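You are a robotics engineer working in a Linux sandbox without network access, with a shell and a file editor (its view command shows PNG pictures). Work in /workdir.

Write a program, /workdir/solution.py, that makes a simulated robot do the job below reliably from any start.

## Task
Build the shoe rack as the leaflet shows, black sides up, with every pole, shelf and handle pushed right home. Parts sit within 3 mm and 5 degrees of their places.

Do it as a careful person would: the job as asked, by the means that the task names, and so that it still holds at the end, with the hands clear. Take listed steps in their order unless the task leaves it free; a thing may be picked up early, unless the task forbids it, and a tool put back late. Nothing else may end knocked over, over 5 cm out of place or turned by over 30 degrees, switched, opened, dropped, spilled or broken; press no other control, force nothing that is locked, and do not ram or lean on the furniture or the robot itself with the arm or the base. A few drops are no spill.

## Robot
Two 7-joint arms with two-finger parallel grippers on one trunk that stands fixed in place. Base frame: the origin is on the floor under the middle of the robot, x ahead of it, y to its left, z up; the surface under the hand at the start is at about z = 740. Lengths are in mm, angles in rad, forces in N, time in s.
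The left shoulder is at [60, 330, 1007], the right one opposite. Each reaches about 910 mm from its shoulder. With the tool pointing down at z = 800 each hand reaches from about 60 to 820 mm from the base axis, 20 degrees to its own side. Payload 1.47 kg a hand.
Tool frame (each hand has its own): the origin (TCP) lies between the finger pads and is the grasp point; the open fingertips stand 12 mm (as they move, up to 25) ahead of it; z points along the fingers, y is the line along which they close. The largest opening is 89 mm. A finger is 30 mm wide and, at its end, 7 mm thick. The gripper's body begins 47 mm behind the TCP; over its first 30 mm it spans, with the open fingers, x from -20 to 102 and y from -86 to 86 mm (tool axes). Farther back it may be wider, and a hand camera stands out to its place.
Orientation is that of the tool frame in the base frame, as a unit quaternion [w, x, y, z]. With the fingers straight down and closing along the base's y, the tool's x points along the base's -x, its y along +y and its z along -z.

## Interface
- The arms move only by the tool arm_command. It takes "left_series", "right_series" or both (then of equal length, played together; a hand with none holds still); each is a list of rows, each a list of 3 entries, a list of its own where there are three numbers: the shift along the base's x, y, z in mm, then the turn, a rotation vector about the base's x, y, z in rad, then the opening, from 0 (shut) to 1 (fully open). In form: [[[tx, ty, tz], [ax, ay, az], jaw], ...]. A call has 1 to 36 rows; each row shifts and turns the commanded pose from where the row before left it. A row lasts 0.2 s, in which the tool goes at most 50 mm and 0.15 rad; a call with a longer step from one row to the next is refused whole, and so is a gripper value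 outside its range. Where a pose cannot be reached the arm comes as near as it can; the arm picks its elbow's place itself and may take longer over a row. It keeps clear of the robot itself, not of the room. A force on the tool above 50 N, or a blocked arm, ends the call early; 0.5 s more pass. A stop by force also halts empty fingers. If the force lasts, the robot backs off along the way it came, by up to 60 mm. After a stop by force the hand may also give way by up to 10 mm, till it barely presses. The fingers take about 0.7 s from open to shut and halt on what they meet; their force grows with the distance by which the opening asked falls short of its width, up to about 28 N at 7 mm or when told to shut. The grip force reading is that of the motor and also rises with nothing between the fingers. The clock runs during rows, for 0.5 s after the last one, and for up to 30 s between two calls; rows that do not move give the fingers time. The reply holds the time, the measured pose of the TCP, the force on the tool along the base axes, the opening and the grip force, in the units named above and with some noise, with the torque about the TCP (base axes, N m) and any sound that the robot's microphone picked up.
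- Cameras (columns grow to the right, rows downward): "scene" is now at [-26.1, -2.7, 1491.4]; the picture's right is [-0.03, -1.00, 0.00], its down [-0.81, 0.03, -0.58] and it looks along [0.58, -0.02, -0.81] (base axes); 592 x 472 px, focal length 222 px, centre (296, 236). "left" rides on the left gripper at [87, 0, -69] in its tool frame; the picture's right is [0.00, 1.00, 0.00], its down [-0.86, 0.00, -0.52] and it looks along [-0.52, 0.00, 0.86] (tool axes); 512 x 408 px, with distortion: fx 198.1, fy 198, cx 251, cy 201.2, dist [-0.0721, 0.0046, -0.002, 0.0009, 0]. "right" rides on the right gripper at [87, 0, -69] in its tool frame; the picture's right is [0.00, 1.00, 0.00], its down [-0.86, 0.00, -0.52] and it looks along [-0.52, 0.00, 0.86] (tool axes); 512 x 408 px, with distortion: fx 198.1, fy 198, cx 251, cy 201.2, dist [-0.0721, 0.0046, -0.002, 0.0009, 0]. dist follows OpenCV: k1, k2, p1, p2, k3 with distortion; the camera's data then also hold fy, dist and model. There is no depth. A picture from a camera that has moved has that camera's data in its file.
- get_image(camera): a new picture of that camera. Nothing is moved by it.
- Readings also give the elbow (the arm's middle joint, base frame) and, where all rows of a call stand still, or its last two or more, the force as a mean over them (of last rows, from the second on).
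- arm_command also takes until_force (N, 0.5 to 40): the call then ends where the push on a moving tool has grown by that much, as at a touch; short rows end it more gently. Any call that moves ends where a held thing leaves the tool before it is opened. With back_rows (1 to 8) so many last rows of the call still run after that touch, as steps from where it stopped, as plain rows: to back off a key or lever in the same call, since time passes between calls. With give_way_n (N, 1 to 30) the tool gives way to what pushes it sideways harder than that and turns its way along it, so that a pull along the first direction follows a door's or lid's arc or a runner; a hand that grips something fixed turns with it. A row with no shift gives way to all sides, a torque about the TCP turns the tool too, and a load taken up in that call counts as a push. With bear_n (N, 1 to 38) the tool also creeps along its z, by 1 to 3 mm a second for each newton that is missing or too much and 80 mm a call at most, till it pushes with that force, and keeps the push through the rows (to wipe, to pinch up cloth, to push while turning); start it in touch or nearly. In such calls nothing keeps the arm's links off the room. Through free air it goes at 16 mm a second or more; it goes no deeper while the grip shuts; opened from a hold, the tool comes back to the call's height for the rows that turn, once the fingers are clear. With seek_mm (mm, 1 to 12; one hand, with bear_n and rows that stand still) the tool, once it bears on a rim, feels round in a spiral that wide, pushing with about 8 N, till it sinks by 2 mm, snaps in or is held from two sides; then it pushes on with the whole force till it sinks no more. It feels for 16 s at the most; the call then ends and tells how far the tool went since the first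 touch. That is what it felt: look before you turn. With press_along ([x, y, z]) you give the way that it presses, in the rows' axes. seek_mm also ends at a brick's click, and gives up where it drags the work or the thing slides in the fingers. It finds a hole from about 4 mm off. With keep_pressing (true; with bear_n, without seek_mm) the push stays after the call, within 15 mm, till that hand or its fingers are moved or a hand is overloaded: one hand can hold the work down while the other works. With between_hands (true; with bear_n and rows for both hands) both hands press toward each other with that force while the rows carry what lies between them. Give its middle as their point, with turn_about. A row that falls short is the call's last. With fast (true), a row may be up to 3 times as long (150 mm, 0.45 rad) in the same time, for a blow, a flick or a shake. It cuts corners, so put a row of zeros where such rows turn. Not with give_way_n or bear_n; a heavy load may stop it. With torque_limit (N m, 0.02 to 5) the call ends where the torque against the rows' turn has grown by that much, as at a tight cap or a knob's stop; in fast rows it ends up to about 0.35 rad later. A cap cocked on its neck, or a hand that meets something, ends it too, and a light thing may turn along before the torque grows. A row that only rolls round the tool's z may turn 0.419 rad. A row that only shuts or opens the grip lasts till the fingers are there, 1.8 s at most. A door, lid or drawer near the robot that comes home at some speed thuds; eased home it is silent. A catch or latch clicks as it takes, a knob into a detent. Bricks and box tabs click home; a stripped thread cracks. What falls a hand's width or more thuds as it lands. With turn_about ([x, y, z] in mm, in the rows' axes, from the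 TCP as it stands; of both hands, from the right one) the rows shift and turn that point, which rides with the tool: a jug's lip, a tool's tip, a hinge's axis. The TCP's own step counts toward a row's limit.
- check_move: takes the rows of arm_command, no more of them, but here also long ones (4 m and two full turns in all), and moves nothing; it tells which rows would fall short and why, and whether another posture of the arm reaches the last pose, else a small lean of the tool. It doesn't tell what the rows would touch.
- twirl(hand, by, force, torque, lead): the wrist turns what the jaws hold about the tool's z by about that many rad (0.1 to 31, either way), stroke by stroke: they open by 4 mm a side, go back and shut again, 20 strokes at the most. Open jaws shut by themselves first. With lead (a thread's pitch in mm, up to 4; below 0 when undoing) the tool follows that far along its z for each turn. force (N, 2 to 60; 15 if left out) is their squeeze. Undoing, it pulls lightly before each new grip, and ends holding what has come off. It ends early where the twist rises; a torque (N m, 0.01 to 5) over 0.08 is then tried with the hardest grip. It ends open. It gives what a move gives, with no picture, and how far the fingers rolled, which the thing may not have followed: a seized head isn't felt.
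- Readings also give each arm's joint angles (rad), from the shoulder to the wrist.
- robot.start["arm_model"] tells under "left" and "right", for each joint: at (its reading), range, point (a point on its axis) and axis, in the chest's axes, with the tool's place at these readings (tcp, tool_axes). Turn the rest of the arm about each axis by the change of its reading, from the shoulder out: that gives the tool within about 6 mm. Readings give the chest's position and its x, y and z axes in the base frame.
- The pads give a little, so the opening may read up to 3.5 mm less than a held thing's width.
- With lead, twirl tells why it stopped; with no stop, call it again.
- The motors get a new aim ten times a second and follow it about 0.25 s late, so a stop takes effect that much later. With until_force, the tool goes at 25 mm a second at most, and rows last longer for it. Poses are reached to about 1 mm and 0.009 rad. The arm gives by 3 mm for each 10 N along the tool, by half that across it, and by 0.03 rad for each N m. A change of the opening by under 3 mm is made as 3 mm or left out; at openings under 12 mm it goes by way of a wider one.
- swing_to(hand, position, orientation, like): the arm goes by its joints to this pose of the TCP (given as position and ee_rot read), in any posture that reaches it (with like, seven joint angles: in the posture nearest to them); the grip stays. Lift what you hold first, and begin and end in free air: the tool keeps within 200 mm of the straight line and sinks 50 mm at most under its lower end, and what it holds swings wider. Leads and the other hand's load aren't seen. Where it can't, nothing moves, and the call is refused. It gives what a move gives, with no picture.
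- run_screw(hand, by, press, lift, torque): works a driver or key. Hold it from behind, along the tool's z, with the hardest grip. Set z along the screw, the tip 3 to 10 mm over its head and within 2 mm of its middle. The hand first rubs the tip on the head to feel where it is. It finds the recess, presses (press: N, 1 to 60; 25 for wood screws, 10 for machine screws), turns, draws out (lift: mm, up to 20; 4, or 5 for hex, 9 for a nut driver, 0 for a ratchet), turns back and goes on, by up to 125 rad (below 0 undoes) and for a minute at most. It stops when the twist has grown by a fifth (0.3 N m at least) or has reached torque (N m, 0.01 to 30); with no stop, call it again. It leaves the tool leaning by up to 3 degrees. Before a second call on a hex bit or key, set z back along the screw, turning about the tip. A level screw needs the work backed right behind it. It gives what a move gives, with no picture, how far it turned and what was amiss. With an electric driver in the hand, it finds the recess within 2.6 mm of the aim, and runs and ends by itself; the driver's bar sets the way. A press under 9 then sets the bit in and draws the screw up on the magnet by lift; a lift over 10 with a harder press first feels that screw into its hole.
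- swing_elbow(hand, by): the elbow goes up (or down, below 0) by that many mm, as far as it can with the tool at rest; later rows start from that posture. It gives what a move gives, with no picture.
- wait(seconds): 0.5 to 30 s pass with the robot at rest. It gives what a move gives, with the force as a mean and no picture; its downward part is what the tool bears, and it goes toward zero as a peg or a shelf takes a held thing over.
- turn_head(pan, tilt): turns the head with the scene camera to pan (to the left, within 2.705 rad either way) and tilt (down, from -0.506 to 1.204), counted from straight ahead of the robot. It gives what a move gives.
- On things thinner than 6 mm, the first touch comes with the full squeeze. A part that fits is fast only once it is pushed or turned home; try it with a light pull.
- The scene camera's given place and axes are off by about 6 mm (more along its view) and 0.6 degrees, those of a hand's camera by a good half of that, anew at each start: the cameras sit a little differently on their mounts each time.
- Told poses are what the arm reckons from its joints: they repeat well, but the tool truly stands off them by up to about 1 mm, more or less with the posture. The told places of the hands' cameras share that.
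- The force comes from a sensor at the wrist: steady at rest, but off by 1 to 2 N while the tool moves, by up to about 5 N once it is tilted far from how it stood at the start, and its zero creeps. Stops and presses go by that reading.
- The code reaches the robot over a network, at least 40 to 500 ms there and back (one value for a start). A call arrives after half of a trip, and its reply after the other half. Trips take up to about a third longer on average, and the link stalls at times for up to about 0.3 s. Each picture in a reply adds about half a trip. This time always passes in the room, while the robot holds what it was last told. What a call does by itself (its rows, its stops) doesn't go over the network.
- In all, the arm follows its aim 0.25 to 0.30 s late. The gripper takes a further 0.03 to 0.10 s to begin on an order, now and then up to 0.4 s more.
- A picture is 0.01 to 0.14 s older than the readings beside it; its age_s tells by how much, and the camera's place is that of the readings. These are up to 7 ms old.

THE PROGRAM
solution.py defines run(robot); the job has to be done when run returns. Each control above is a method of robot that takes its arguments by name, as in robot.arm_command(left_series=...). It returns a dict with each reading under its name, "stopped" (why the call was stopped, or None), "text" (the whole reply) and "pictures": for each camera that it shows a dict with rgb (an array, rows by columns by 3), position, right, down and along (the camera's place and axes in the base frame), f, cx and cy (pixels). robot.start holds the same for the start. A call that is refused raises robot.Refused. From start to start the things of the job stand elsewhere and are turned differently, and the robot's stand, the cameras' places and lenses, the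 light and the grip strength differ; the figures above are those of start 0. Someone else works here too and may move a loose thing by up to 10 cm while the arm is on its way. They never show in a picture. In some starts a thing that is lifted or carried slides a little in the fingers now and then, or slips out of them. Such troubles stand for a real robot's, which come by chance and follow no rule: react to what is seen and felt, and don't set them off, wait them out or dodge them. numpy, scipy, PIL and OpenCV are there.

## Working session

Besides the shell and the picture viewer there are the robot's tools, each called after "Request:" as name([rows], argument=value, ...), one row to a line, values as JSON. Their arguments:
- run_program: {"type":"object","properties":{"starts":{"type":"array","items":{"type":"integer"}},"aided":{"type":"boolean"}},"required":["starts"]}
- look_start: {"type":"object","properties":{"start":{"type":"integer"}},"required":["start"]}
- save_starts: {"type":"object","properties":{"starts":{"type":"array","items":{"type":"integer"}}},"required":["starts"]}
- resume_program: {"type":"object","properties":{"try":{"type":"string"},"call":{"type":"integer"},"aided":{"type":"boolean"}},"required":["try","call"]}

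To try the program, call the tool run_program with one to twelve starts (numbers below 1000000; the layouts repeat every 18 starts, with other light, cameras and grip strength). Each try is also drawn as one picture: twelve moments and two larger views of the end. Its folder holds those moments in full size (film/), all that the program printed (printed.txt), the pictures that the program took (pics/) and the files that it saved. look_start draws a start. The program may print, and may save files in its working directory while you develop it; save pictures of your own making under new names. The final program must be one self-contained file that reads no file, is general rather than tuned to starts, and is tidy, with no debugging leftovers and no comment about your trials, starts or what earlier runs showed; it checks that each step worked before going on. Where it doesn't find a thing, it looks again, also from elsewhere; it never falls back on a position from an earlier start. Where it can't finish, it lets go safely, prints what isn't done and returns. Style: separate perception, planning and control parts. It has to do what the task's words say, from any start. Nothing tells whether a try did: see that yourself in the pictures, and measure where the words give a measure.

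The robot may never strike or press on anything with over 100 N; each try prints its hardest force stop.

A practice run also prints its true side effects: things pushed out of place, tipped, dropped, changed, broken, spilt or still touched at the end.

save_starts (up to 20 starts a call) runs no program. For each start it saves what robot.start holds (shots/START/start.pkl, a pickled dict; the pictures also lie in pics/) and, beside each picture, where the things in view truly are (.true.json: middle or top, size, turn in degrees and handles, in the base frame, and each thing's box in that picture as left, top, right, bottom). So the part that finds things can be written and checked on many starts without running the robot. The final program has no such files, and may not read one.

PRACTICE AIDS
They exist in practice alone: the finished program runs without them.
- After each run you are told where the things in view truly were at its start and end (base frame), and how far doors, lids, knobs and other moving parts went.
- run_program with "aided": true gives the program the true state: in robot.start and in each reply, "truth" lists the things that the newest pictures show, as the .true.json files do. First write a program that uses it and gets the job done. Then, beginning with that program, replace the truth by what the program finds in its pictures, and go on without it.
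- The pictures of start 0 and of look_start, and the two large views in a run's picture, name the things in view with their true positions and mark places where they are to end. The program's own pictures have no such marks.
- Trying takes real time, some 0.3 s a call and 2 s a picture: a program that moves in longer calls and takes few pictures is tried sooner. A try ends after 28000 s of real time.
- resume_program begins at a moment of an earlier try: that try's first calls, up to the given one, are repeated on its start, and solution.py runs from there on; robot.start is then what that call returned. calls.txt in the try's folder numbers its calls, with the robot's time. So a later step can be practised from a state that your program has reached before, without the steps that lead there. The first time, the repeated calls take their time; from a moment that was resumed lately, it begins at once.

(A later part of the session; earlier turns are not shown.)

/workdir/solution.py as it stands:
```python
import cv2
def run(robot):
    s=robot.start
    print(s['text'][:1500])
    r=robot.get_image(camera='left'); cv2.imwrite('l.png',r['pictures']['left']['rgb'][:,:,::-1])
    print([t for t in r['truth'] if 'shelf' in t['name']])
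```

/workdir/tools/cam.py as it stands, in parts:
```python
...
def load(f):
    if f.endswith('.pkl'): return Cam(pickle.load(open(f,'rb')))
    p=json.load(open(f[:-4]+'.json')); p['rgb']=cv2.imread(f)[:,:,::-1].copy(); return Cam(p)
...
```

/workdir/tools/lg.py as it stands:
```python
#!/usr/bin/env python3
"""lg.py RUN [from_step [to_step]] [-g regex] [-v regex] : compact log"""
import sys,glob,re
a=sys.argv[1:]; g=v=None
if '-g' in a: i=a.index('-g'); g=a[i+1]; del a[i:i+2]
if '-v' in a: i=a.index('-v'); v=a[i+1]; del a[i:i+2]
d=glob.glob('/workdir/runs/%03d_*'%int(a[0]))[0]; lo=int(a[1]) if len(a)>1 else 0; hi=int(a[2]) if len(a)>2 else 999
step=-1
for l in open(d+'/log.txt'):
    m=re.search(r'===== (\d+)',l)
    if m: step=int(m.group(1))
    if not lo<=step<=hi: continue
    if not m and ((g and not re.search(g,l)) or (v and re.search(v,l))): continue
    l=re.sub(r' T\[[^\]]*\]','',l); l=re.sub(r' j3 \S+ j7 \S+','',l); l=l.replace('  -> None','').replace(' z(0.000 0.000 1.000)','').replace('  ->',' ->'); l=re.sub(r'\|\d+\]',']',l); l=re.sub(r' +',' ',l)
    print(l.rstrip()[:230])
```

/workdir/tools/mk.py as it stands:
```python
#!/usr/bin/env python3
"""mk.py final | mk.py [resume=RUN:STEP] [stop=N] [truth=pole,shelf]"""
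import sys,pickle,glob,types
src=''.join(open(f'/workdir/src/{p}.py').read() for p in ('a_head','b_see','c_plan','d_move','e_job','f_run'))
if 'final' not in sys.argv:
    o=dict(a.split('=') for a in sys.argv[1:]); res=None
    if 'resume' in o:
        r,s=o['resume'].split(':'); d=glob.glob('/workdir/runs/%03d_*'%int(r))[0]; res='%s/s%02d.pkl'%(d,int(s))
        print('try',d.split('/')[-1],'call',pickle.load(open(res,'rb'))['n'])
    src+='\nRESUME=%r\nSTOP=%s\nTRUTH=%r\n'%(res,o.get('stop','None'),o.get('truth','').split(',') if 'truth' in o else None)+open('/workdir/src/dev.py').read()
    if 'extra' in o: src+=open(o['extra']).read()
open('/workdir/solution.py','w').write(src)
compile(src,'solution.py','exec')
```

Request:
resume_program(try="023_start0", call=296, aided=true)

```text
start 0: the program ran to its end; ended at 395 s after 1 calls; force stops 0; side effects: sr shelf is still touched; picture: runs/025_start0/film.png
truly, at the start (base frame, mm): cloth shelf middle [461.0, -37.0, 763.0], turned -90.0 degrees; cloth shelf middle [470.0, 460.0, 763.0], turned 1.0 degrees; cloth shelf middle [473.0, -503.0, 763.0], turned -1.0 degrees; steel pole middle [667.0, 102.0, 825.0], turned -86.0 degrees; steel pole middle [674.0, 52.0, 825.0], turned -86.0 degrees; steel pole middle [675.0, 5.0, 825.0], turned -86.0 degrees; steel pole middle [679.0, -46.0, 825.0], turned -86.0 degrees; sleeved panel middle [525.0, 258.0, 812.0], turned -88.0 degrees; sleeved panel middle [470.0, -299.0, 812.0], turned -90.0 degrees; steel pole middle [683.0, -96.0, 825.0], turned -86.0 degrees; steel pole middle [689.0, -144.0, 825.0], turned -86.0 degrees; steel pole middle [694.0, -197.0, 825.0], turned -86.0 degrees; steel pole middle [698.0, -245.0, 825.0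], turned -86.0 degrees; sleeved panel middle [524.0, 308.0, 812.0], turned -88.0 degrees; sleeved panel middle [470.0, -349.0, 812.0], turned -90.0 degrees; rack handle middle [279.0, 130.0, 748.0], turned -1.0 degrees
truly, at the end (base frame, mm): cloth shelf middle [459.0, -36.0, 763.0], turned -90.0 degrees; cloth shelf middle [470.0, 459.0, 998.0], turned 0.0 degrees; cloth shelf middle [473.0, -503.0, 763.0], turned -1.0 degrees; steel pole middle [667.0, 102.0, 825.0], turned -86.0 degrees; steel pole middle [674.0, 52.0, 825.0], turned -86.0 degrees; steel pole middle [561.0, 166.0, 850.0], turned -26.0 degrees; steel pole middle [358.0, 167.0, 850.0], turned -53.0 degrees; sleeved panel middle [461.0, 166.0, 846.0], turned -90.0 degrees; sleeved panel middle [458.0, -239.0, 846.0], turned -90.0 degrees; steel pole middle [357.0, -238.0, 849.0], turned -139.0 degrees; steel pole middle [560.0, -239.0, 849.0], turned -141.0 degrees; steel pole middle [694.0, -197.0, 825.0], turned -86.0 degrees; steel pole middle [698.0, -245.0, 825.0], turned -86.0 degrees; sleeved panel middle [524.0, 308.0, 812.0], turned -88.0 degrees; sleeved panel middle [470.0, -349.0, 812.0], turned -90.0 degrees; rack handle middle [279.0, 130.0, 748.0], turned -1.0 degrees
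clock: 395.4
left_position: [263.5, 457.5, 999.4]
left_ee_rot: [0.078, 0.7, 0.706, 0.079]
left_contact_force: [-0.6, 0.3, -0.5]
left_wrist_torque: [-0.05, 0.16, -0.02]
left_opening: 12.9
left_finger_force: 28.0
left_joint angles: [-0.586, -1.059, -0.073, 2.765, 0.068, 1.253, 0.935]
left_elbow: [-134.2, 206.0, 1195.9]
right_position: [377.3, -233.4, 1136.2]
right_ee_rot: [-0.026, 0.975, 0.143, 0.167]
right_contact_force: [0.2, 0.4, -0.1]
right_wrist_torque: [-0.05, 0.02, -0.04]
right_opening: 60.1
right_finger_force: 0.1
right_joint angles: [0.14, -0.759, 0.094, 2.295, 0.096, 1.265, -0.084]
right_elbow: [-102.9, -348.0, 1255.9]
left joints allow a turn about the tool's z of: [5.411, -3.665]
chest position: [-0.0, -0.1, 1007.1]
chest axes: [[1.0, 0.0, 0.0], [0.0, 1.0, -0.0001], [0.0, 0.0001, 1.0]]
head pan, tilt: [-0.035, 0.953]
[{'name': 'cloth shelf', 'centre': [459.0, -36.0, 763.0], 'size': [423.0, 219.0, 46.0], 'yaw': -90.0, 'tilt': 0, 'foot_top_z': [740.0, 786.0]}, {'name': 'cloth shelf', 'centre': [470.0, 459.0, 998.0], 'size': [423.0, 219.0, 46.0], 'yaw': 0.0, 'tilt': 7, 'foot_top_z': [951.0, 1046.0]}, {'name': 'cloth shelf', 'centre': [473.0, -503.0, 763.0], 'size': [423.0, 219.0, 46.0], 'yaw': -1.0, 'tilt': 0, 'foot_top_z': [740.0, 786.0]}]
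```

```bash
cd /workdir; paste <(sed -n 270,305p runs/022_start0/calls.txt) <(sed -n 270,305p runs/023_start0/calls.txt) <(sed -n 270,305p runs/025_start0/calls.txt); diff runs/022_start0/calls.txt runs/023_start0/calls.txt | head -10; ls runs/023_start0/film runs/023_start0/pics | head -40
```

```text
270 355.6 s arm_command	270 355.6 s arm_command	270 355.6 s arm_command
271 355.7 s get_image	271 355.7 s get_image	271 355.7 s get_image
272 363.6 s arm_command	272 363.6 s arm_command	272 363.6 s arm_command
273 363.7 s get_image	273 363.7 s get_image	273 363.7 s get_image
274 365.2 s arm_command	274 365.2 s arm_command	274 365.2 s arm_command
275 366.8 s arm_command	275 366.8 s arm_command	275 366.8 s arm_command
276 366.9 s get_image	276 366.9 s get_image	276 366.9 s get_image
277 368.4 s arm_command	277 368.4 s arm_command	277 368.4 s arm_command
278 370.6 s arm_command	278 370.6 s arm_command	278 370.6 s arm_command
279 372.2 s arm_command	279 372.2 s arm_command	279 372.2 s arm_command
280 374.0 s arm_command	280 374.0 s arm_command	280 374.0 s arm_command
281 374.1 s get_image	281 374.1 s get_image	281 374.1 s get_image
282 375.8 s arm_command	282 375.8 s arm_command	282 375.8 s arm_command
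283 379.6 s arm_command	283 379.6 s arm_command	283 379.6 s arm_command
284 379.7 s get_image	284 379.7 s get_image	284 379.7 s get_image
285 381.6 s arm_command	285 381.6 s arm_command	285 381.6 s arm_command
286 382.8 s arm_command	286 382.8 s arm_command	286 382.8 s arm_command
287 383.6 s arm_command	287 383.6 s arm_command	287 383.6 s arm_command
288 384.4 s arm_command	288 384.4 s arm_command	288 384.4 s arm_command
289 387.3 s arm_command	289 387.3 s arm_command	289 387.3 s arm_command
290 388.5 s arm_command	290 388.5 s arm_command	290 388.5 s arm_command
291 389.5 s arm_command	291 389.5 s arm_command	291 389.5 s arm_command
292 390.9 s arm_command	292 390.9 s arm_command	292 390.9 s arm_command
293 391.0 s get_image	293 391.0 s get_image	293 391.0 s get_image
294 392.8 s arm_command	294 392.8 s arm_command	294 392.8 s arm_command
295 392.9 s get_image	295 392.9 s get_image	295 392.9 s get_image
296 395.4 s arm_command	296 394.6 s arm_command	296 395.4 s arm_command
297 395.4 s get_image	297 394.7 s get_image	297 395.4 s get_image
298 395.6 s get_image	298 394.8 s get_image	
299 400.4 s arm_command	299 399.6 s arm_command	
300 400.5 s get_image	300 399.7 s get_image	
301 402.1 s arm_command	301 401.4 s arm_command	
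302 402.2 s get_image	302 401.4 s get_image	
303 403.2 s arm_command	303 402.5 s arm_command	
304 403.3 s get_image	304 402.5 s get_image	
305 404.3 s arm_command	305 403.6 s arm_command	
296,361c296,361
< 296 395.4 s arm_command
< 297 395.4 s get_image
< 298 395.6 s get_image
< 299 400.4 s arm_command
< 300 400.5 s get_image
< 301 402.1 s arm_command
< 302 402.2 s get_image
< 303 403.2 s arm_command
< 304 403.3 s get_image
runs/023_start0/film:
00_367s.png
01_387s.png
02_387s.png
03_408s.png
04_430s.png
05_430s.png
06_452s.png
07_452s.png
08_477s.png
09_503s.png
10_503s.png
11_520s.png

runs/023_start0/pics:
438_left.json
438_left.png
445_left.json
445_left.png
450_left.json
450_left.png
452_left.json
452_left.png
454_left.json
454_left.png
456_left.json
456_left.png
458_left.json
458_left.png
```

```bash
cd /workdir; python3 tools/mk.py resume=22:10 truth=shelf,panel,pole
```

```text
try 022_start0 call 391
```

Request:
resume_program(try="022_start0", call=391, aided=true)

```text
start 0: the program ran to its end; ended at 520 s after 19 calls; force stops 0; side effects: sr pole is still touched; picture: runs/026_start0/film.png
truly, at the start (base frame, mm): cloth shelf middle [461.0, -37.0, 763.0], turned -90.0 degrees; cloth shelf middle [470.0, 460.0, 763.0], turned 1.0 degrees; cloth shelf middle [473.0, -503.0, 763.0], turned -1.0 degrees; steel pole middle [667.0, 102.0, 825.0], turned -86.0 degrees; steel pole middle [674.0, 52.0, 825.0], turned -86.0 degrees; steel pole middle [675.0, 5.0, 825.0], turned -86.0 degrees; steel pole middle [679.0, -46.0, 825.0], turned -86.0 degrees; sleeved panel middle [525.0, 258.0, 812.0], turned -88.0 degrees; sleeved panel middle [470.0, -299.0, 812.0], turned -90.0 degrees; steel pole middle [683.0, -96.0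, 825.0], turned -86.0 degrees; steel pole middle [689.0, -144.0, 825.0], turned -86.0 degrees; steel pole middle [694.0, -197.0, 825.0], turned -86.0 degrees; steel pole middle [698.0, -245.0, 825.0], turned -86.0 degrees; sleeved panel middle [524.0, 308.0, 812.0], turned -88.0 degrees; sleeved panel middle [470.0, -349.0, 812.0], turned -90.0 degrees; rack handle middle [279.0, 130.0, 748.0], turned -1.0 degrees
truly, at the end (base frame, mm): cloth shelf middle [462.0, -44.0, 763.0], turned -91.0 degrees; cloth shelf middle [474.0, 458.0, 763.0], turned 0.0 degrees; cloth shelf middle [473.0, -503.0, 763.0], turned -1.0 degrees; steel pole middle [668.0, 101.0, 825.0], turned -86.0 degrees; steel pole middle [319.0, 189.0, 1061.0], turned -40.0 degrees; steel pole middle [566.0, 155.0, 851.0], turned -26.0 degrees; steel pole middle [364.0, 158.0, 851.0], turned -53.0 degrees; sleeved panel middle [464.0, 157.0, 846.0], turned -91.0 degrees; sleeved panel middle [458.0, -248.0, 846.0], turned -91.0 degrees; steel pole middle [357.0, -245.0, 850.0], turned -140.0 degrees; steel pole middle [560.0, -248.0, 850.0], turned -142.0 degrees; steel pole middle [694.0, -197.0, 825.0], turned -86.0 degrees; steel pole middle [698.0, -245.0, 825.0], turned -86.0 degrees; sleeved panel middle [524.0, 308.0, 812.0], turned -88.0 degrees; sleeved panel middle [470.0, -349.0, 812.0], turned -90.0 degrees; rack handle middle [279.0, 130.0, 748.0], turned -1.0 degrees
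step 10 front left pole on shelf 2 call 410 StepFailed('the pole did not go into its socket')
calls 410 clock 519.9 cpu 1
```

```bash
cd /workdir; python3 tools/mk.py resume=22:9 truth=shelf,panel,pole
```

```text
try 022_start0 call 276
```

Request:
resume_program(try="022_start0", call=276, aided=true)

```text
start 0: the program ran to its end; ended at 509 s after 124 calls; force stops 0; side effects: none; picture: runs/027_start0/film.png
truly, at the start (base frame, mm): cloth shelf middle [461.0, -37.0, 763.0], turned -90.0 degrees; cloth shelf middle [470.0, 460.0, 763.0], turned 1.0 degrees; cloth shelf middle [473.0, -503.0, 763.0], turned -1.0 degrees; steel pole middle [667.0, 102.0, 825.0], turned -86.0 degrees; steel pole middle [674.0, 52.0, 825.0], turned -86.0 degrees; steel pole middle [675.0, 5.0, 825.0], turned -86.0 degrees; steel pole middle [679.0, -46.0, 825.0], turned -86.0 degrees; sleeved panel middle [525.0, 258.0, 812.0], turned -88.0 degrees; sleeved panel middle [470.0, -299.0, 812.0], turned -90.0 degrees; steel pole middle [683.0, -96.0, 825.0], turned -86.0 degrees; steel pole middle [689.0, -144.0, 825.0], turned -86.0 degrees; steel pole middle [694.0, -197.0, 825.0], turned -86.0 degrees; steel pole middle [698.0, -245.0, 825.0], turned -86.0 degrees; sleeved panel middle [524.0, 308.0, 812.0], turned -88.0 degrees; sleeved panel middle [470.0, -349.0, 812.0], turned -90.0 degrees; rack handle middle [279.0, 130.0, 748.0], turned -1.0 degrees
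truly, at the end (base frame, mm): cloth shelf middle [459.0, -36.0, 763.0], turned -90.0 degrees; cloth shelf middle [459.0, -36.0, 934.0], turned 90.0 degrees; cloth shelf middle [473.0, -503.0, 763.0], turned -1.0 degrees; steel pole middle [667.0, 102.0, 825.0], turned -86.0 degrees; steel pole middle [674.0, 52.0, 825.0], turned -86.0 degrees; sleeved panel middle [461.0, 166.0, 846.0], turned -90.0 degrees; sleeved panel middle [459.0, -239.0, 846.0], turned -90.0 degrees; steel pole middle [694.0, -197.0, 825.0], turned -86.0 degrees; steel pole middle [698.0, -245.0, 825.0], turned -86.0 degrees; sleeved panel middle [524.0, 308.0, 812.0], turned -88.0 degrees; sleeved panel middle [470.0, -349.0, 812.0], turned -90.0 degrees; rack handle middle [279.0, 130.0, 748.0], turned -1.0 degrees; rack handle middle [284.0, -114.0, 748.0], turned 1.0 degrees; pole block middle [683.0, -71.0, 760.0], turned -86.0 degrees; peg board middle [525.0, 283.0, 760.0], turned -88.0 degrees; leaflet middle [803.0, 383.0, 873.0], turned -91.0 degrees
step 10 front left pole on shelf 2 call 400 IndexError('list index out of range')
calls 400 clock 508.9 cpu 3
```

```bash
cd /workdir; python3 tools/lg.py 27 10; tail -20 runs/027_start0/log.txt
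```

```text
[396] ===== 10 front left pole on shelf 2
[396] route [(300, -476, 1180)] gap 10 stretch 467
[397] travel right at <299.5 -476.3 1179.3 y-31.21 z(0.005 0.003 -1.000)> F[ 0.5 0.3 -0.2] o0.0 sw13
[398] grip -> 30.000 left at <459.2 168.5 992.2 y-21.81 z(0.083 -0.034 -0.996)> F[-0.6 0.3 0.3] o30.0 sw-2
[398] best_stance -> (-1.296, 0.262)
[398] route [(459, 168, 1032), (673, 54, 1032), (673, 54, 939)] gap 11 stretch 612
[399] travel left at <674.2 53.2 938.9 y-74.09 z(0.072 -0.251 -0.965)> F[-0.3 0.5 1. ] o30.0 sw6
[400] view 400 left
[400] EXC e'],t['centre']))<4 for u in T0)))
 ~~~~~~~~^^^^^^^^^^^^^^^^^^^^^^^^^^^^^^^^^^^^^^^^^^^^^^^^^^^^^^^^^^^^^^^^^^^^^^^^^^^^^^^^^^^^^^^^^^^^^^^^^^^^^^^^^^^^^^^^^^^^^^^^^^^^^^^^^^^^^^^^^^^^^^^^^^^^^^^^^^^^^^^^^^^^^^^^^^^^^^^^^^^^^^^^^^^^^^^^^^^^^^^^^^^^^^^^^^^^^^^^^^^^^
 File "solution.py", line 1210, in <genexpr>
 if SPY.truth and TRUTH: log(' truth',' '.join('%s%s|%s,%s'%(t['name'].split()[1][:2],[int(c) for c in t['centre']],t['yaw'],t['tilt']) for t in SPY.truth if t['name'].split()[1] in TRUTH and not any(u['name']==t['name'] and np.li
 ~~~~~~~~~~~~~~~~~^^^
IndexError: list index out of range

[394|500] press  -> (945.379, 42.800) left at <459.8 168.3 970.0 y-21.82 z(0.072 -0.026 -0.997)> F[-1.   0.8  3.2] T[-0.02, 0.04, -0.02] o0.0 j3 0.12 j7 -0.01 sw-1
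[395|501] travel  -> None left at <459.4 168.9 992.3 y-21.81 z(0.081 -0.034 -0.996)> F[-0.5  0.7  0.3] T[-0.1, -0.06, -0.02] o0.0 j3 0.11 j7 -0.02 sw-2
[395|501] press_home  -> (-0.621, 42.800) 
[396|501] view 396 left
[396|501]    truth sh[459, -36, 934]|90.0,0
[396|501] ===== 10 front left pole on shelf 2
[396|501] route [(300, -476, 1180)] gap 10 stretch 467
[397|504] travel  -> None right at <299.5 -476.3 1179.3 y-31.21 z(0.005 0.003 -1.000)> F[ 0.5  0.3 -0.2] T[-0.03, 0.08, -0.02] o0.0 j3 -0.18 j7 0.13 sw13
[398|505] grip  -> 30.000 left at <459.2 168.5 992.2 y-21.81 z(0.083 -0.034 -0.996)> F[-0.6  0.3  0.3] T[-0.05, -0.08, -0.01] o30.0 j3 0.11 j7 -0.02 sw-2
[398|505] best_stance  -> (-1.296, 0.262) 
[398|505] route [(459, 168, 1032), (673, 54, 1032), (673, 54, 939)] gap 11 stretch 612
[399|509] travel  -> None left at <674.2 53.2 938.9 y-74.09 z(0.072 -0.251 -0.965)> F[-0.3  0.5  1. ] T[-0.02, -0.03, 0.0] o30.0 j3 0.18 j7 -0.97 sw6
[400|509] view 400 left
[400|509] EXC e'],t['centre']))<4 for u in T0)))
                                           ~~~~~~~~^^^^^^^^^^^^^^^^^^^^^^^^^^^^^^^^^^^^^^^^^^^^^^^^^^^^^^^^^^^^^^^^^^^^^^^^^^^^^^^^^^^^^^^^^^^^^^^^^^^^^^^^^^^^^^^^^^^^^^^^^^^^^^^^^^^^^^^^^^^^^^^^^^^^^^^^^^^^^^^^^^^^^^^^^^^^^^^^^^^^^^^^^^^^^^^^^^^^^^^^^^^^^^^^^^^^^^^^^^^^^^^^^^^^^^^^^^^^^^^^^^^^^^^
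  File "solution.py", line 1210, in <genexpr>
    if SPY.truth and TRUTH: log('   truth',' '.join('%s%s|%s,%s'%(t['name'].split()[1][:2],[int(c) for c in t['centre']],t['yaw'],t['tilt']) for t in SPY.truth if t['name'].split()[1] in TRUTH and not any(u['name']==t['name'] and np.linalg.norm(np.subtract(u['centre'],t['centre']))<4 for u in T0)))
                                                                                                                                                                   ~~~~~~~~~~~~~~~~~^^^
IndexError: list index out of range
```

```bash
cd /workdir; sed -i "s/t\['name'\].split()\[1\]/t['name'].split()[-1]/g" src/dev.py; python3 tools/mk.py resume=27:10 truth=shelf,panel,pole
```

```text
try 027_start0 call 396
```

Request:
resume_program(try="027_start0", call=396, aided=true)

```text
start 0: the program ran to its end; ended at 845 s after 261 calls; force stops 0; side effects: sr shelf is still touched; picture: runs/028_start0/film.png
truly, at the start (base frame, mm): cloth shelf middle [461.0, -37.0, 763.0], turned -90.0 degrees; cloth shelf middle [470.0, 460.0, 763.0], turned 1.0 degrees; cloth shelf middle [473.0, -503.0, 763.0], turned -1.0 degrees; steel pole middle [667.0, 102.0, 825.0], turned -86.0 degrees; steel pole middle [674.0, 52.0, 825.0], turned -86.0 degrees; steel pole middle [675.0, 5.0, 825.0], turned -86.0 degrees; steel pole middle [679.0, -46.0, 825.0], turned -86.0 degrees; sleeved panel middle [525.0, 258.0, 812.0], turned -88.0 degrees; sleeved panel middle [470.0, -299.0, 812.0], turned -90.0 degrees; steel pole middle [683.0, -96.0, 825.0], turned -86.0 degrees; steel pole middle [689.0, -144.0, 825.0], turned -86.0 degrees; steel pole middle [694.0, -197.0, 825.0], turned -86.0 degrees; steel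 pole middle [698.0, -245.0, 825.0], turned -86.0 degrees; sleeved panel middle [524.0, 308.0, 812.0], turned -88.0 degrees; sleeved panel middle [470.0, -349.0, 812.0], turned -90.0 degrees; rack handle middle [279.0, 130.0, 748.0], turned -1.0 degrees
truly, at the end (base frame, mm): cloth shelf middle [459.0, -36.0, 763.0], turned -90.0 degrees; cloth shelf middle [459.0, -36.0, 935.0], turned 90.0 degrees; cloth shelf middle [438.0, -503.0, 1034.0], turned -1.0 degrees; steel pole middle [562.0, 166.0, 1023.0], turned -83.0 degrees; steel pole middle [359.0, 167.0, 1023.0], turned -40.0 degrees; sleeved panel middle [461.0, 166.0, 846.0], turned -90.0 degrees; sleeved panel middle [458.0, -239.0, 846.0], turned -90.0 degrees; steel pole middle [357.0, -239.0, 1020.0], turned -155.0 degrees; sleeved panel middle [459.0, 167.0, 1019.0], turned -90.0 degrees; sleeved panel middle [457.0, -239.0, 1017.0], turned -90.0 degrees; rack handle middle [279.0, 130.0, 748.0], turned -1.0 degrees; rack handle middle [284.0, -114.0, 748.0], turned 1.0 degrees; peg board middle [470.0, -324.0, 760.0], turned -90.0 degrees
step 16 shelf 3 call 657 Mishap('the right arm did not get to where it was sent')
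calls 657 clock 844.5 cpu 4
```

```bash
cd /workdir; python3 tools/lg.py 28 10 15 -g 'press|touch|>>|find_|route' | cut -c1-170; python3 tools/lg.py 28 16
```

```text
[396] ===== 10 front left pole on shelf 2
[396] route [(300, -476, 1180)] gap 10 stretch 467
[398] route [(459, 168, 1032), (673, 54, 1032), (673, 54, 939)] gap 11 stretch 612
[408] route [(610, 83, 1155), (320, 189, 1155), (320, 189, 1115)] gap 29 stretch 615
[410] find_sockets -> {(-1, 1):[359.3 168.6 957. ]}
[416] touch -> True left at <358.7 168.3 1082.7 y-28.06 z(0.233 -0.122 -0.965)> F[-0.2 0.5 1.1] o10.1 sw-17
[430] press -> (941.202, 19.700) left at <358.9 168.8 1073.9 y-28.16 z(0.233 -0.124 -0.965)> F[-0.6 0.5 1.1] o10.1 sw-17
[433] route [(357, 170, 1144)] gap 158 stretch 447
[439] touch -> True left at <356.3 169.8 1123.3 y-28.62 z(0.073 -0.043 -0.996)> F[-0.3 0.5 0.9] o0.0 sw-14
[447] press -> (1097.193, 32.200) left at <356.2 170.0 1121.9 y-28.26 z(0.074 -0.043 -0.996)> F[-0.5 0.6 3.2] o0.0 sw-14
[448] press_home -> (-1.288, 32.200)
[448] ===== 11 rear left pole on shelf 2
[449] route [(357, 170, 1184), (630, 119, 1184), (670, 104, 939)] gap 13 stretch 615
[455] route [(652, 110, 1155), (521, 181, 1155), (521, 181, 1115)] gap 25 stretch 615
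[457] find_sockets -> {(1, 1):[561.6 167.6 957. ]}
[463] touch -> True left at <562.8 167.9 1082.8 y-17.40 z(0.243 -0.077 -0.967)> F[-0.7 0.5 1.2] o10.1 sw-1
[478] press -> (941.112, 19.000) left at <563.2 167.7 1074.0 y-17.14 z(0.239 -0.076 -0.968)> F[-0.4 0.1 1.8] o10.1 sw-1
[481] route [(559, 168, 1144)] gap 158 stretch 570
[483] touch -> True left at <559.6 168.2 1123.3 y-18.21 z(0.085 -0.028 -0.996)> F[-0.1 0.2 1.4] o0.0 sw2
[491] press -> (1097.509, 31.900) left at <559.2 168.4 1122.1 y-18.09 z(0.090 -0.031 -0.995)> F[-0.4 0.3 3.5] o0.0 sw2
[492] press_home -> (-0.972, 31.900)
[492] ===== 12 front right pole on shelf 2
[492] route [(559, 168, 1180), (300, 405, 1180), (300, 405, 1180)] gap 21 stretch 594
[494] route [(300, -476, 1180), (600, -216, 1180), (693, -196, 939)] gap 14 stretch 616
[502] route [(619, -212, 1155), (313, -251, 1155), (313, -251, 1115)] gap 31 stretch 616
[504] find_sockets -> {(-1, -1):[ 356.7 -237.1 957. ]}
[507] touch -> True right at <355.8 -235.8 1085.0 y17.14 z(0.256 0.069 -0.964)> F[0.4 0.1 0.3] o10.1 sw-12
[522] press -> (940.603, 20.300) right at <356.3 -236.0 1074.0 y17.34 z(0.246 0.070 -0.967)> F[ 0.4 -0.3 0.6] o10.1 sw-12
[525] route [(354, -238, 1144)] gap 158 stretch 432
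[527] touch -> True right at <355.0 -237.6 1123.8 y17.15 z(0.081 0.024 -0.996)> F[ 0.4 -0.1 0.3] o0.0 sw-9
[535] press -> (1097.986, 32.800) right at <354.1 -237.3 1122.7 y17.15 z(0.081 0.024 -0.996)> F[ 0.6 -0.1 1.1] o0.0 sw-9
[536] press_home -> (-0.495, 32.800)
[536] ===== 13 rear right pole on shelf 2
[537] route [(354, -238, 1184), (663, -250, 1184), (696, -246, 939)] gap 14 stretch 615
[544] route [(685, -245, 1155), (515, -247, 1155), (515, -247, 1115)] gap 25 stretch 615
[546] find_sockets -> {(1, -1):[ 558.4 -238.6 957. ]}
[552] touch -> True right at <558.2 -239.4 1084.8 y10.85 z(0.252 0.052 -0.966)> F[0.3 0. 0. ] o10.1 sw-1
[567] press -> (941.304, 19.100) right at <558.1 -239.7 1074.4 y10.61 z(0.256 0.054 -0.965)> F[ 0.3 -0.6 0.2] o10.1 sw-1
[570] route [(556, -239, 1144)] gap 158 stretch 555
[576] touch -> True right at <556.7 -239.6 1123.8 y10.56 z(0.086 0.020 -0.996)> F[ 0.1 -0.1 0.2] o0.0 sw0
[585] press -> (1097.890, 32.000) right at <556.1 -239.5 1122.5 y10.79 z(0.083 0.016 -0.996)> F[ 0.2 -0.2 2.4] o0.0 sw0
[586] press_home -> (-0.591, 32.000)
[586] ===== 14 right panel on shelf 2
[587] route [(556, -239, 1184), (450, -348, 1184), (450, -348, 962)] gap 28 stretch 582
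[589] find_panel -> <470.2 -348.7 872.0 y0.29>
[590] route [(470, -349, 907)] gap 36 stretch 343
[598] route [(457, -283, 1232)] gap 33 stretch 555
[604] touch -> True right at <458.0 -238.4 1080.4 y-0.45 z(0.084 -0.002 -0.996)> F[ 0.2 -0.5 0.5] o1.6 sw-4
[608] ===== 15 left panel on shelf 2
[608] route [(300, -475, 1180)] gap 50 stretch 495
[610] route [(503, 308, 962)] gap 68 stretch 455
[612] find_panel -> <523.6 309.3 872.0 y1.96>
[613] route [(524, 309, 907)] gap 67 stretch 392
[619] route [(459, 213, 1231)] gap 33 stretch 563
[628] touch -> True left at <458.6 167.9 1082.0 y-0.23 z(0.092 -0.000 -0.996)> F[-0.3 0.6 2. ] o1.6 sw-5
[632] ===== 16 shelf 3
[633] grip -> 60.100 left at <458.1 167.8 1152.3 y-0.23 z(0.092 -0.000 -0.996)> F[-0.5 0.8 1.4] o60.1 sw-5
[633] best_stance -> (-0.449, 0.349)
[633] route [(383, 174, 1307)] gap 60 stretch 545
[634] travel left at <383.2 174.4 1306.4 y-25.95 z(0.308 -0.148 -0.940)> F[-0.3 0.7 1.5] o60.1 sw-10
[635] grip -> 60.100 right at <298.7 -474.8 1180.4 y-31.10 z(-0.004 0.001 -1.000)> F[ 0.2 -0.4 -0.2] o60.1 sw15
[635] best_stance -> (0.298, 0.349)
[635] route [(376, -233, 1307)] gap 147 stretch 536
[636] travel right at <375.8 -232.0 1308.0 y17.16 z(0.324 0.101 -0.941)> F[0.2 0. 0.4] o60.1 sw-8
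[637] view 637 right
[637] truth po[562, 166, 1023]|-83.0,0 po[359, 167, 1023]|-40.0,0 po[357, -239, 1020]|-155.0,0 po[560, -240, 1020]|-83.0,0 pa[459, 167, 1019]|-90.0,0 pa[457, -239, 1017]|-90.0,0
[637] find_on_table -> (<460.1 -48.5 911.0 y-0.29>, 0.871)
[637] find_shelf_outline -> (<460.2 -29.0 911.0 y-0.32>, 0.636)
[638] grip -> 40.200 right at <375.7 -232.4 1307.7 y17.04 z(0.324 0.100 -0.941)> F[ 0.1 -0.1 -0.1] o40.2 sw-8
[638] route [(669, -523, 890)] gap 80 stretch 598
[640] travel right at <670.4 -522.8 890.0 y89.03 z(0.006 0.259 -0.966)> F[ 1. -0.2 0.3] o40.2 sw-15
[641] view 641 right
[641] truth po[562, 166, 1023]|-83.0,0 po[359, 167, 1023]|-40.0,0 po[357, -239, 1020]|-155.0,0 po[560, -240, 1020]|-83.0,0 pa[459, 167, 1019]|-90.0,0 pa[457, -239, 1017]|-90.0,0
[641] find_on_table -> (<485.5 -503.7 740.0 y88.81>, 0.651)
[641] find_shelf_outline -> (<472.6 -503.2 740.0 y88.93>, 0.453)
[641] find_sockets -> {(-1, -1):[ 673.5 -609.1 786. ], (1, -1):[ 677.7 -405.3 786. ]}
[641] find_shelf -> (<472.7 -502.9 740.0 y88.82>, {(-1, -1):[ 673.5 -609.1 786. ], (1, -1):[ 677.7 -405.3 786. ]})
[642] grip -> 20.700 right at <669.5 -523.0 888.8 y89.02 z(0.005 0.258 -0.966)> F[ 0.3 -0.2 -0.3] o20.7 sw-15
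[642] route [(680, -507, 806)] gap 41 stretch 601
[643] travel right at <679.9 -506.3 804.1 y89.09 z(-0.126 0.005 -0.992)> F[ 0. 0.4 -0.5] o20.7 sw-21
[647] align right at <679.9 -506.3 805.3 y89.02 z(-0.124 0.004 -0.992)> F[ 0.2 -0.2 -0.2] o20.7 sw-21
[648] touch -> True right at <678.6 -506.2 787.9 y89.01 z(-0.123 0.005 -0.992)> F[ 0. -0.1 0.2] o20.7 sw-21
[649] grip -> 16.800 right at <678.6 -506.2 788.0 y89.01 z(-0.123 0.005 -0.992)> F[ 0.4 -0.1 0. ] o16.8 sw-21
[650] touch -> True right at <678.1 -506.1 788.0 y89.01 z(-0.126 0.005 -0.992)> F[0.2 0. 0.5] o17.2 sw-21
[651] grip -> 13.300 right at <678.2 -506.1 788.0 y89.01 z(-0.123 0.005 -0.992)> F[ 0. -0.4 -0.2] o13.3 sw-21
[652] view 652 right
[652] truth po[562, 166, 1023]|-83.0,0 po[359, 167, 1023]|-40.0,0 po[357, -239, 1020]|-155.0,0 po[560, -240, 1020]|-83.0,0 pa[459, 167, 1019]|-90.0,0 pa[457, -239, 1017]|-90.0,0
[654] view 654 right
[654] truth sh[474, -504, 803]|-1.0,0 po[562, 166, 1023]|-83.0,0 po[359, 167, 1023]|-40.0,0 po[357, -239, 1020]|-155.0,0 po[560, -240, 1020]|-83.0,0 pa[459, 167, 1019]|-90.0,0 pa[457, -239, 1017]|-90.0,0
[655] >> right hand out of reach, approached as far as the arm can: row 12 (row 12: the arm is stretched; short by 18.0 mm and 0.0 rad)
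[656] >> right hand out of reach, approached as far as the arm can: row 1 (row 1: the arm is stretched; short by 17.0 mm and 0.0 rad)
[657] >> right hand out of reach, approached as far as the arm can: row 1 (row 1: the arm is stretched; short by 15.0 mm and 0.0 rad)
[657] EXC Mishap('the right arm did not get to where it was sent')
```

```bash
cd /workdir; python3 tools/lg.py 28 10 16 -g 'truth' | cut -c1-260; python3 - <<'E'
import pickle,glob
for f in sorted(glob.glob('/workdir/runs/028_start0/v*.pkl'))+sorted(glob.glob('/workdir/runs/027_start0/v03[4-9]*.pkl')):
    m=pickle.load(open(f,'rb'))
    print(f[-20:],[(t['name'][-5:],t['foot_top_z']) for t in m['truth'] if (t['name']=='cloth shelf' and t['centre'][2]>900) or (t['name']=='steel pole' and t['centre'][1]>150 and t['centre'][1]<180)])
E
```

```text
[396] ===== 10 front left pole on shelf 2
[400] truth
[408] truth po[674, 52, 887]|-86.0,2
[410] truth po[322, 188, 1061]|-40.0,1
[448] ===== 11 rear left pole on shelf 2
[451] truth po[359, 168, 1019]|-40.0,0
[455] truth po[668, 102, 887]|-86.0,1 po[359, 168, 1019]|-40.0,0
[457] truth po[518, 181, 1061]|-83.0,1 po[359, 168, 1019]|-40.0,0
[492] ===== 12 front right pole on shelf 2
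[497] truth po[562, 167, 1019]|-83.0,0 po[359, 168, 1020]|-40.0,0
[502] truth po[562, 167, 1019]|-83.0,0 po[359, 168, 1020]|-40.0,0 po[692, -198, 886]|-85.0,1
[504] truth po[562, 167, 1019]|-83.0,0 po[359, 168, 1020]|-40.0,0 po[311, -251, 1060]|-155.0,1
[536] ===== 13 rear right pole on shelf 2
[539] truth po[560, 166, 1022]|-83.0,1 po[357, 167, 1021]|-40.0,1 po[354, -237, 1019]|-155.0,1
[544] truth po[560, 166, 1022]|-83.0,1 po[357, 167, 1021]|-40.0,1 po[354, -237, 1019]|-155.0,1 po[697, -244, 887]|-86.0,2
[546] truth po[560, 166, 1022]|-83.0,1 po[357, 167, 1021]|-40.0,1 po[354, -237, 1019]|-155.0,1 po[517, -247, 1060]|-83.0,2
[586] ===== 14 right panel on shelf 2
[589] truth po[562, 166, 1023]|-83.0,0 po[359, 167, 1023]|-40.0,0 po[357, -238, 1020]|-155.0,0 po[560, -239, 1019]|-83.0,0
[596] truth po[562, 166, 1023]|-83.0,0 po[359, 167, 1023]|-40.0,0 po[357, -238, 1020]|-155.0,0 po[560, -239, 1019]|-83.0,0
[598] truth po[562, 166, 1023]|-83.0,0 po[359, 167, 1023]|-40.0,0 po[357, -238, 1020]|-155.0,0 po[560, -239, 1019]|-83.0,0 pa[470, -349, 942]|-90.0,0
[600] truth po[562, 166, 1023]|-83.0,0 po[359, 167, 1023]|-40.0,0 po[357, -238, 1020]|-155.0,0 po[560, -239, 1019]|-83.0,0 pa[456, -283, 1167]|-90.0,0
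[603] truth po[562, 166, 1023]|-83.0,0 po[359, 167, 1023]|-40.0,0 po[357, -238, 1020]|-155.0,0 po[560, -239, 1019]|-83.0,0 pa[457, -239, 1168]|-90.0,0
[605] truth po[562, 166, 1023]|-83.0,0 po[359, 167, 1023]|-40.0,0 po[357, -238, 1020]|-155.0,0 po[560, -239, 1019]|-83.0,0 pa[457, -238, 1017]|-90.0,0
[608] truth po[562, 165, 1023]|-83.0,0 po[359, 166, 1023]|-40.0,0 po[357, -239, 1020]|-155.0,0 po[560, -240, 1020]|-83.0,0 pa[457, -239, 1017]|-90.0,0
[608] ===== 15 left panel on shelf 2
[612] truth po[562, 165, 1023]|-83.0,0 po[359, 166, 1023]|-40.0,0 po[357, -239, 1020]|-155.0,0 po[560, -240, 1020]|-83.0,0 pa[457, -239, 1017]|-90.0,0
[617] truth po[562, 165, 1023]|-83.0,0 po[359, 166, 1023]|-40.0,0 po[357, -239, 1020]|-155.0,0 po[560, -240, 1020]|-83.0,0 pa[457, -239, 1017]|-90.0,0
[619] truth po[562, 165, 1023]|-83.0,0 po[359, 166, 1023]|-40.0,0 po[357, -239, 1020]|-155.0,0 po[560, -240, 1020]|-83.0,0 pa[524, 309, 942]|-88.0,0 pa[457, -239, 1017]|-90.0,0
[621] truth po[562, 165, 1023]|-83.0,0 po[359, 166, 1023]|-40.0,0 po[357, -239, 1020]|-155.0,0 po[560, -240, 1020]|-83.0,0 pa[459, 213, 1168]|-90.0,0 pa[457, -239, 1017]|-90.0,0
[627] truth po[562, 165, 1023]|-83.0,0 po[359, 166, 1023]|-40.0,0 po[357, -239, 1020]|-155.0,0 po[560, -240, 1020]|-83.0,0 pa[459, 167, 1169]|-90.0,0 pa[457, -239, 1017]|-90.0,0
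[629] truth po[562, 166, 1023]|-83.0,0 po[359, 167, 1023]|-40.0,0 po[357, -238, 1020]|-155.0,0 po[560, -240, 1020]|-83.0,0 pa[459, 168, 1019]|-90.0,0 pa[457, -239, 1017]|-90.0,0
[632] truth po[562, 166, 1023]|-83.0,0 po[359, 167, 1023]|-40.0,0 po[357, -239, 1020]|-155.0,0 po[560, -240, 1020]|-83.0,0 pa[459, 167, 1019]|-90.0,0 pa[457, -239, 1017]|-90.0,0
[632] ===== 16 shelf 3
[637] truth po[562, 166, 1023]|-83.0,0 po[359, 167, 1023]|-40.0,0 po[357, -239, 1020]|-155.0,0 po[560, -240, 1020]|-83.0,0 pa[459, 167, 1019]|-90.0,0 pa[457, -239, 1017]|-90.0,0
[641] truth po[562, 166, 1023]|-83.0,0 po[359, 167, 1023]|-40.0,0 po[357, -239, 1020]|-155.0,0 po[560, -240, 1020]|-83.0,0 pa[459, 167, 1019]|-90.0,0 pa[457, -239, 1017]|-90.0,0
[652] truth po[562, 166, 1023]|-83.0,0 po[359, 167, 1023]|-40.0,0 po[357, -239, 1020]|-155.0,0 po[560, -240, 1020]|-83.0,0 pa[459, 167, 1019]|-90.0,0 pa[457, -239, 1017]|-90.0,0
[654] truth sh[474, -504, 803]|-1.0,0 po[562, 166, 1023]|-83.0,0 po[359, 167, 1023]|-40.0,0 po[357, -239, 1020]|-155.0,0 po[560, -240, 1020]|-83.0,0 pa[459, 167, 1019]|-90.0,0 pa[457, -239, 1017]|-90.0,0
028_start0/v0400.pkl [('shelf', [911.0, 957.0]), (' pole', [769.0, 927.0]), (' pole', [769.0, 927.0])]
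028_start0/v0408.pkl [('shelf', [911.0, 957.0]), (' pole', [769.0, 927.0]), (' pole', [769.0, 927.0])]
028_start0/v0410.pkl [('shelf', [911.0, 957.0]), (' pole', [769.0, 927.0]), (' pole', [769.0, 927.0])]
028_start0/v0451.pkl [('shelf', [911.0, 958.0]), (' pole', [940.0, 1098.0]), (' pole', [770.0, 928.0]), (' pole', [769.0, 927.0])]
028_start0/v0455.pkl [('shelf', [911.0, 958.0]), (' pole', [940.0, 1098.0]), (' pole', [770.0, 928.0]), (' pole', [769.0, 927.0])]
028_start0/v0457.pkl [('shelf', [911.0, 958.0]), (' pole', [940.0, 1098.0]), (' pole', [770.0, 928.0]), (' pole', [769.0, 927.0])]
028_start0/v0497.pkl [('shelf', [911.0, 959.0]), (' pole', [940.0, 1098.0]), (' pole', [941.0, 1099.0])]
028_start0/v0502.pkl [('shelf', [911.0, 959.0]), (' pole', [940.0, 1098.0]), (' pole', [941.0, 1099.0])]
028_start0/v0504.pkl [('shelf', [911.0, 959.0]), (' pole', [940.0, 1098.0]), (' pole', [941.0, 1099.0])]
028_start0/v0539.pkl [('shelf', [911.0, 960.0]), (' pole', [943.0, 1101.0]), (' pole', [942.0, 1100.0])]
028_start0/v0544.pkl [('shelf', [911.0, 960.0]), (' pole', [943.0, 1101.0]), (' pole', [942.0, 1100.0])]
028_start0/v0546.pkl [('shelf', [911.0, 960.0]), (' pole', [943.0, 1101.0]), (' pole', [942.0, 1100.0]), (' pole', [771.0, 929.0])]
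028_start0/v0589.pkl [('shelf', [911.0, 960.0]), (' pole', [944.0, 1102.0]), (' pole', [944.0, 1102.0])]
028_start0/v0596.pkl [('shelf', [911.0, 960.0]), (' pole', [944.0, 1102.0]), (' pole', [944.0, 1102.0])]
028_start0/v0598.pkl [('shelf', [911.0, 960.0]), (' pole', [944.0, 1102.0]), (' pole', [944.0, 1102.0])]
028_start0/v0600.pkl [('shelf', [911.0, 960.0]), (' pole', [944.0, 1102.0]), (' pole', [944.0, 1102.0])]
028_start0/v0603.pkl [('shelf', [911.0, 960.0]), (' pole', [944.0, 1102.0]), (' pole', [944.0, 1102.0])]
028_start0/v0605.pkl [('shelf', [911.0, 960.0]), (' pole', [944.0, 1102.0]), (' pole', [944.0, 1102.0])]
028_start0/v0608.pkl [('shelf', [911.0, 960.0]), (' pole', [944.0, 1102.0]), (' pole', [944.0, 1102.0]), (' pole', [771.0, 929.0])]
028_start0/v0612.pkl [('shelf', [911.0, 960.0]), (' pole', [944.0, 1102.0]), (' pole', [944.0, 1102.0]), (' pole', [771.0, 929.0])]
028_start0/v0617.pkl [('shelf', [911.0, 960.0]), (' pole', [944.0, 1102.0]), (' pole', [944.0, 1102.0]), (' pole', [771.0, 929.0])]
028_start0/v0619.pkl [('shelf', [911.0, 960.0]), (' pole', [944.0, 1102.0]), (' pole', [944.0, 1102.0]), (' pole', [771.0, 929.0]), (' pole', [771.0, 929.0])]
028_start0/v0621.pkl [('shelf', [911.0, 960.0]), (' pole', [944.0, 1102.0]), (' pole', [944.0, 1102.0]), (' pole', [771.0, 929.0])]
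028_start0/v0627.pkl [('shelf', [911.0, 960.0]), (' pole', [944.0, 1102.0]), (' pole', [944.0, 1102.0]), (' pole', [771.0, 929.0])]
028_start0/v0629.pkl [('shelf', [911.0, 959.0]), (' pole', [944.0, 1102.0]), (' pole', [944.0, 1102.0]), (' pole', [771.0, 929.0])]
028_start0/v0632.pkl [('shelf', [911.0, 959.0]), (' pole', [944.0, 1102.0]), (' pole', [944.0, 1102.0]), (' pole', [771.0, 929.0])]
028_start0/v0637.pkl [('shelf', [911.0, 959.0]), (' pole', [944.0, 1102.0]), (' pole', [944.0, 1102.0])]
028_start0/v0641.pkl [('shelf', [911.0, 959.0]), (' pole', [944.0, 1102.0]), (' pole', [944.0, 1102.0])]
028_start0/v0652.pkl [('shelf', [911.0, 959.0]), (' pole', [944.0, 1102.0]), (' pole', [944.0, 1102.0])]
028_start0/v0654.pkl [('shelf', [911.0, 959.0]), (' pole', [944.0, 1102.0]), (' pole', [944.0, 1102.0])]
027_start0/v0346.pkl [('shelf', [911.0, 967.0])]
027_start0/v0365.pkl [('shelf', [911.0, 958.0])]
027_start0/v0380.pkl [('shelf', [911.0, 958.0])]
027_start0/v0396.pkl [('shelf', [911.0, 957.0])]
```

```bash
cd /workdir; python3 - <<'E'
import pickle,numpy as np
f='/workdir/runs/028_start0/s16.pkl'; s=pickle.load(open(f,'rb'))
p=s['layout']['spare_shelves']['right']; print(p)
p=p@np.diag([-1,-1,1,1.]); s['layout']['spare_shelves']['right']=p; pickle.dump(s,open(f,'wb'))
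E
python3 tools/mk.py resume=28:16 truth=shelf
```

```text
[[ 2.30230102e-02 -9.99734935e-01  0.00000000e+00  4.66933779e+02]
 [ 9.99734935e-01  2.30230102e-02  0.00000000e+00 -4.98132953e+02]
 [ 0.00000000e+00  0.00000000e+00  1.00000000e+00  7.40000000e+02]
 [ 0.00000000e+00  0.00000000e+00  0.00000000e+00  1.00000000e+00]]
try 028_start0 call 632
```

Request:
resume_program(try="028_start0", call=632, aided=true)

```text
start 0: the program ran to its end; ended at 939 s after 117 calls; force stops 0; side effects: none; picture: runs/029_start0/film.png
truly, at the start (base frame, mm): cloth shelf middle [461.0, -37.0, 763.0], turned -90.0 degrees; cloth shelf middle [470.0, 460.0, 763.0], turned 1.0 degrees; cloth shelf middle [473.0, -503.0, 763.0], turned -1.0 degrees; steel pole middle [667.0, 102.0, 825.0], turned -86.0 degrees; steel pole middle [674.0, 52.0, 825.0], turned -86.0 degrees; steel pole middle [675.0, 5.0, 825.0], turned -86.0 degrees; steel pole middle [679.0, -46.0, 825.0], turned -86.0 degrees; sleeved panel middle [525.0, 258.0, 812.0], turned -88.0 degrees; sleeved panel middle [470.0, -299.0, 812.0], turned -90.0 degrees; steel pole middle [683.0, -96.0, 825.0], turned -86.0 degrees; steel pole middle [689.0, -144.0, 825.0], turned -86.0 degrees; steel pole middle [694.0, -197.0, 825.0], turned -86.0 degrees; steel pole middle [698.0, -245.0, 825.0], turned -86.0 degrees; sleeved panel middle [524.0, 308.0, 812.0], turned -88.0 degrees; sleeved panel middle [470.0, -349.0, 812.0], turned -90.0 degrees; rack handle middle [279.0, 130.0, 748.0], turned -1.0 degrees
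truly, at the end (base frame, mm): cloth shelf middle [460.0, -34.0, 763.0], turned -90.0 degrees; cloth shelf middle [460.0, -34.0, 934.0], turned 90.0 degrees; cloth shelf middle [459.0, -34.0, 1105.0], turned 90.0 degrees; steel pole middle [359.0, 169.0, 1020.0], turned -40.0 degrees; sleeved panel middle [461.0, 167.0, 846.0], turned -90.0 degrees; sleeved panel middle [459.0, -237.0, 846.0], turned -90.0 degrees; sleeved panel middle [526.0, 309.0, 812.0], turned -88.0 degrees; sleeved panel middle [459.0, -236.0, 1017.0], turned -90.0 degrees; rack handle middle [279.0, 130.0, 748.0], turned -1.0 degrees; rack handle middle [284.0, -114.0, 748.0], turned 1.0 degrees; peg board middle [470.0, -324.0, 760.0], turned -90.0 degrees; peg board middle [525.0, 283.0, 760.0], turned -88.0 degrees
calls 749 clock 938.7 cpu 3
```

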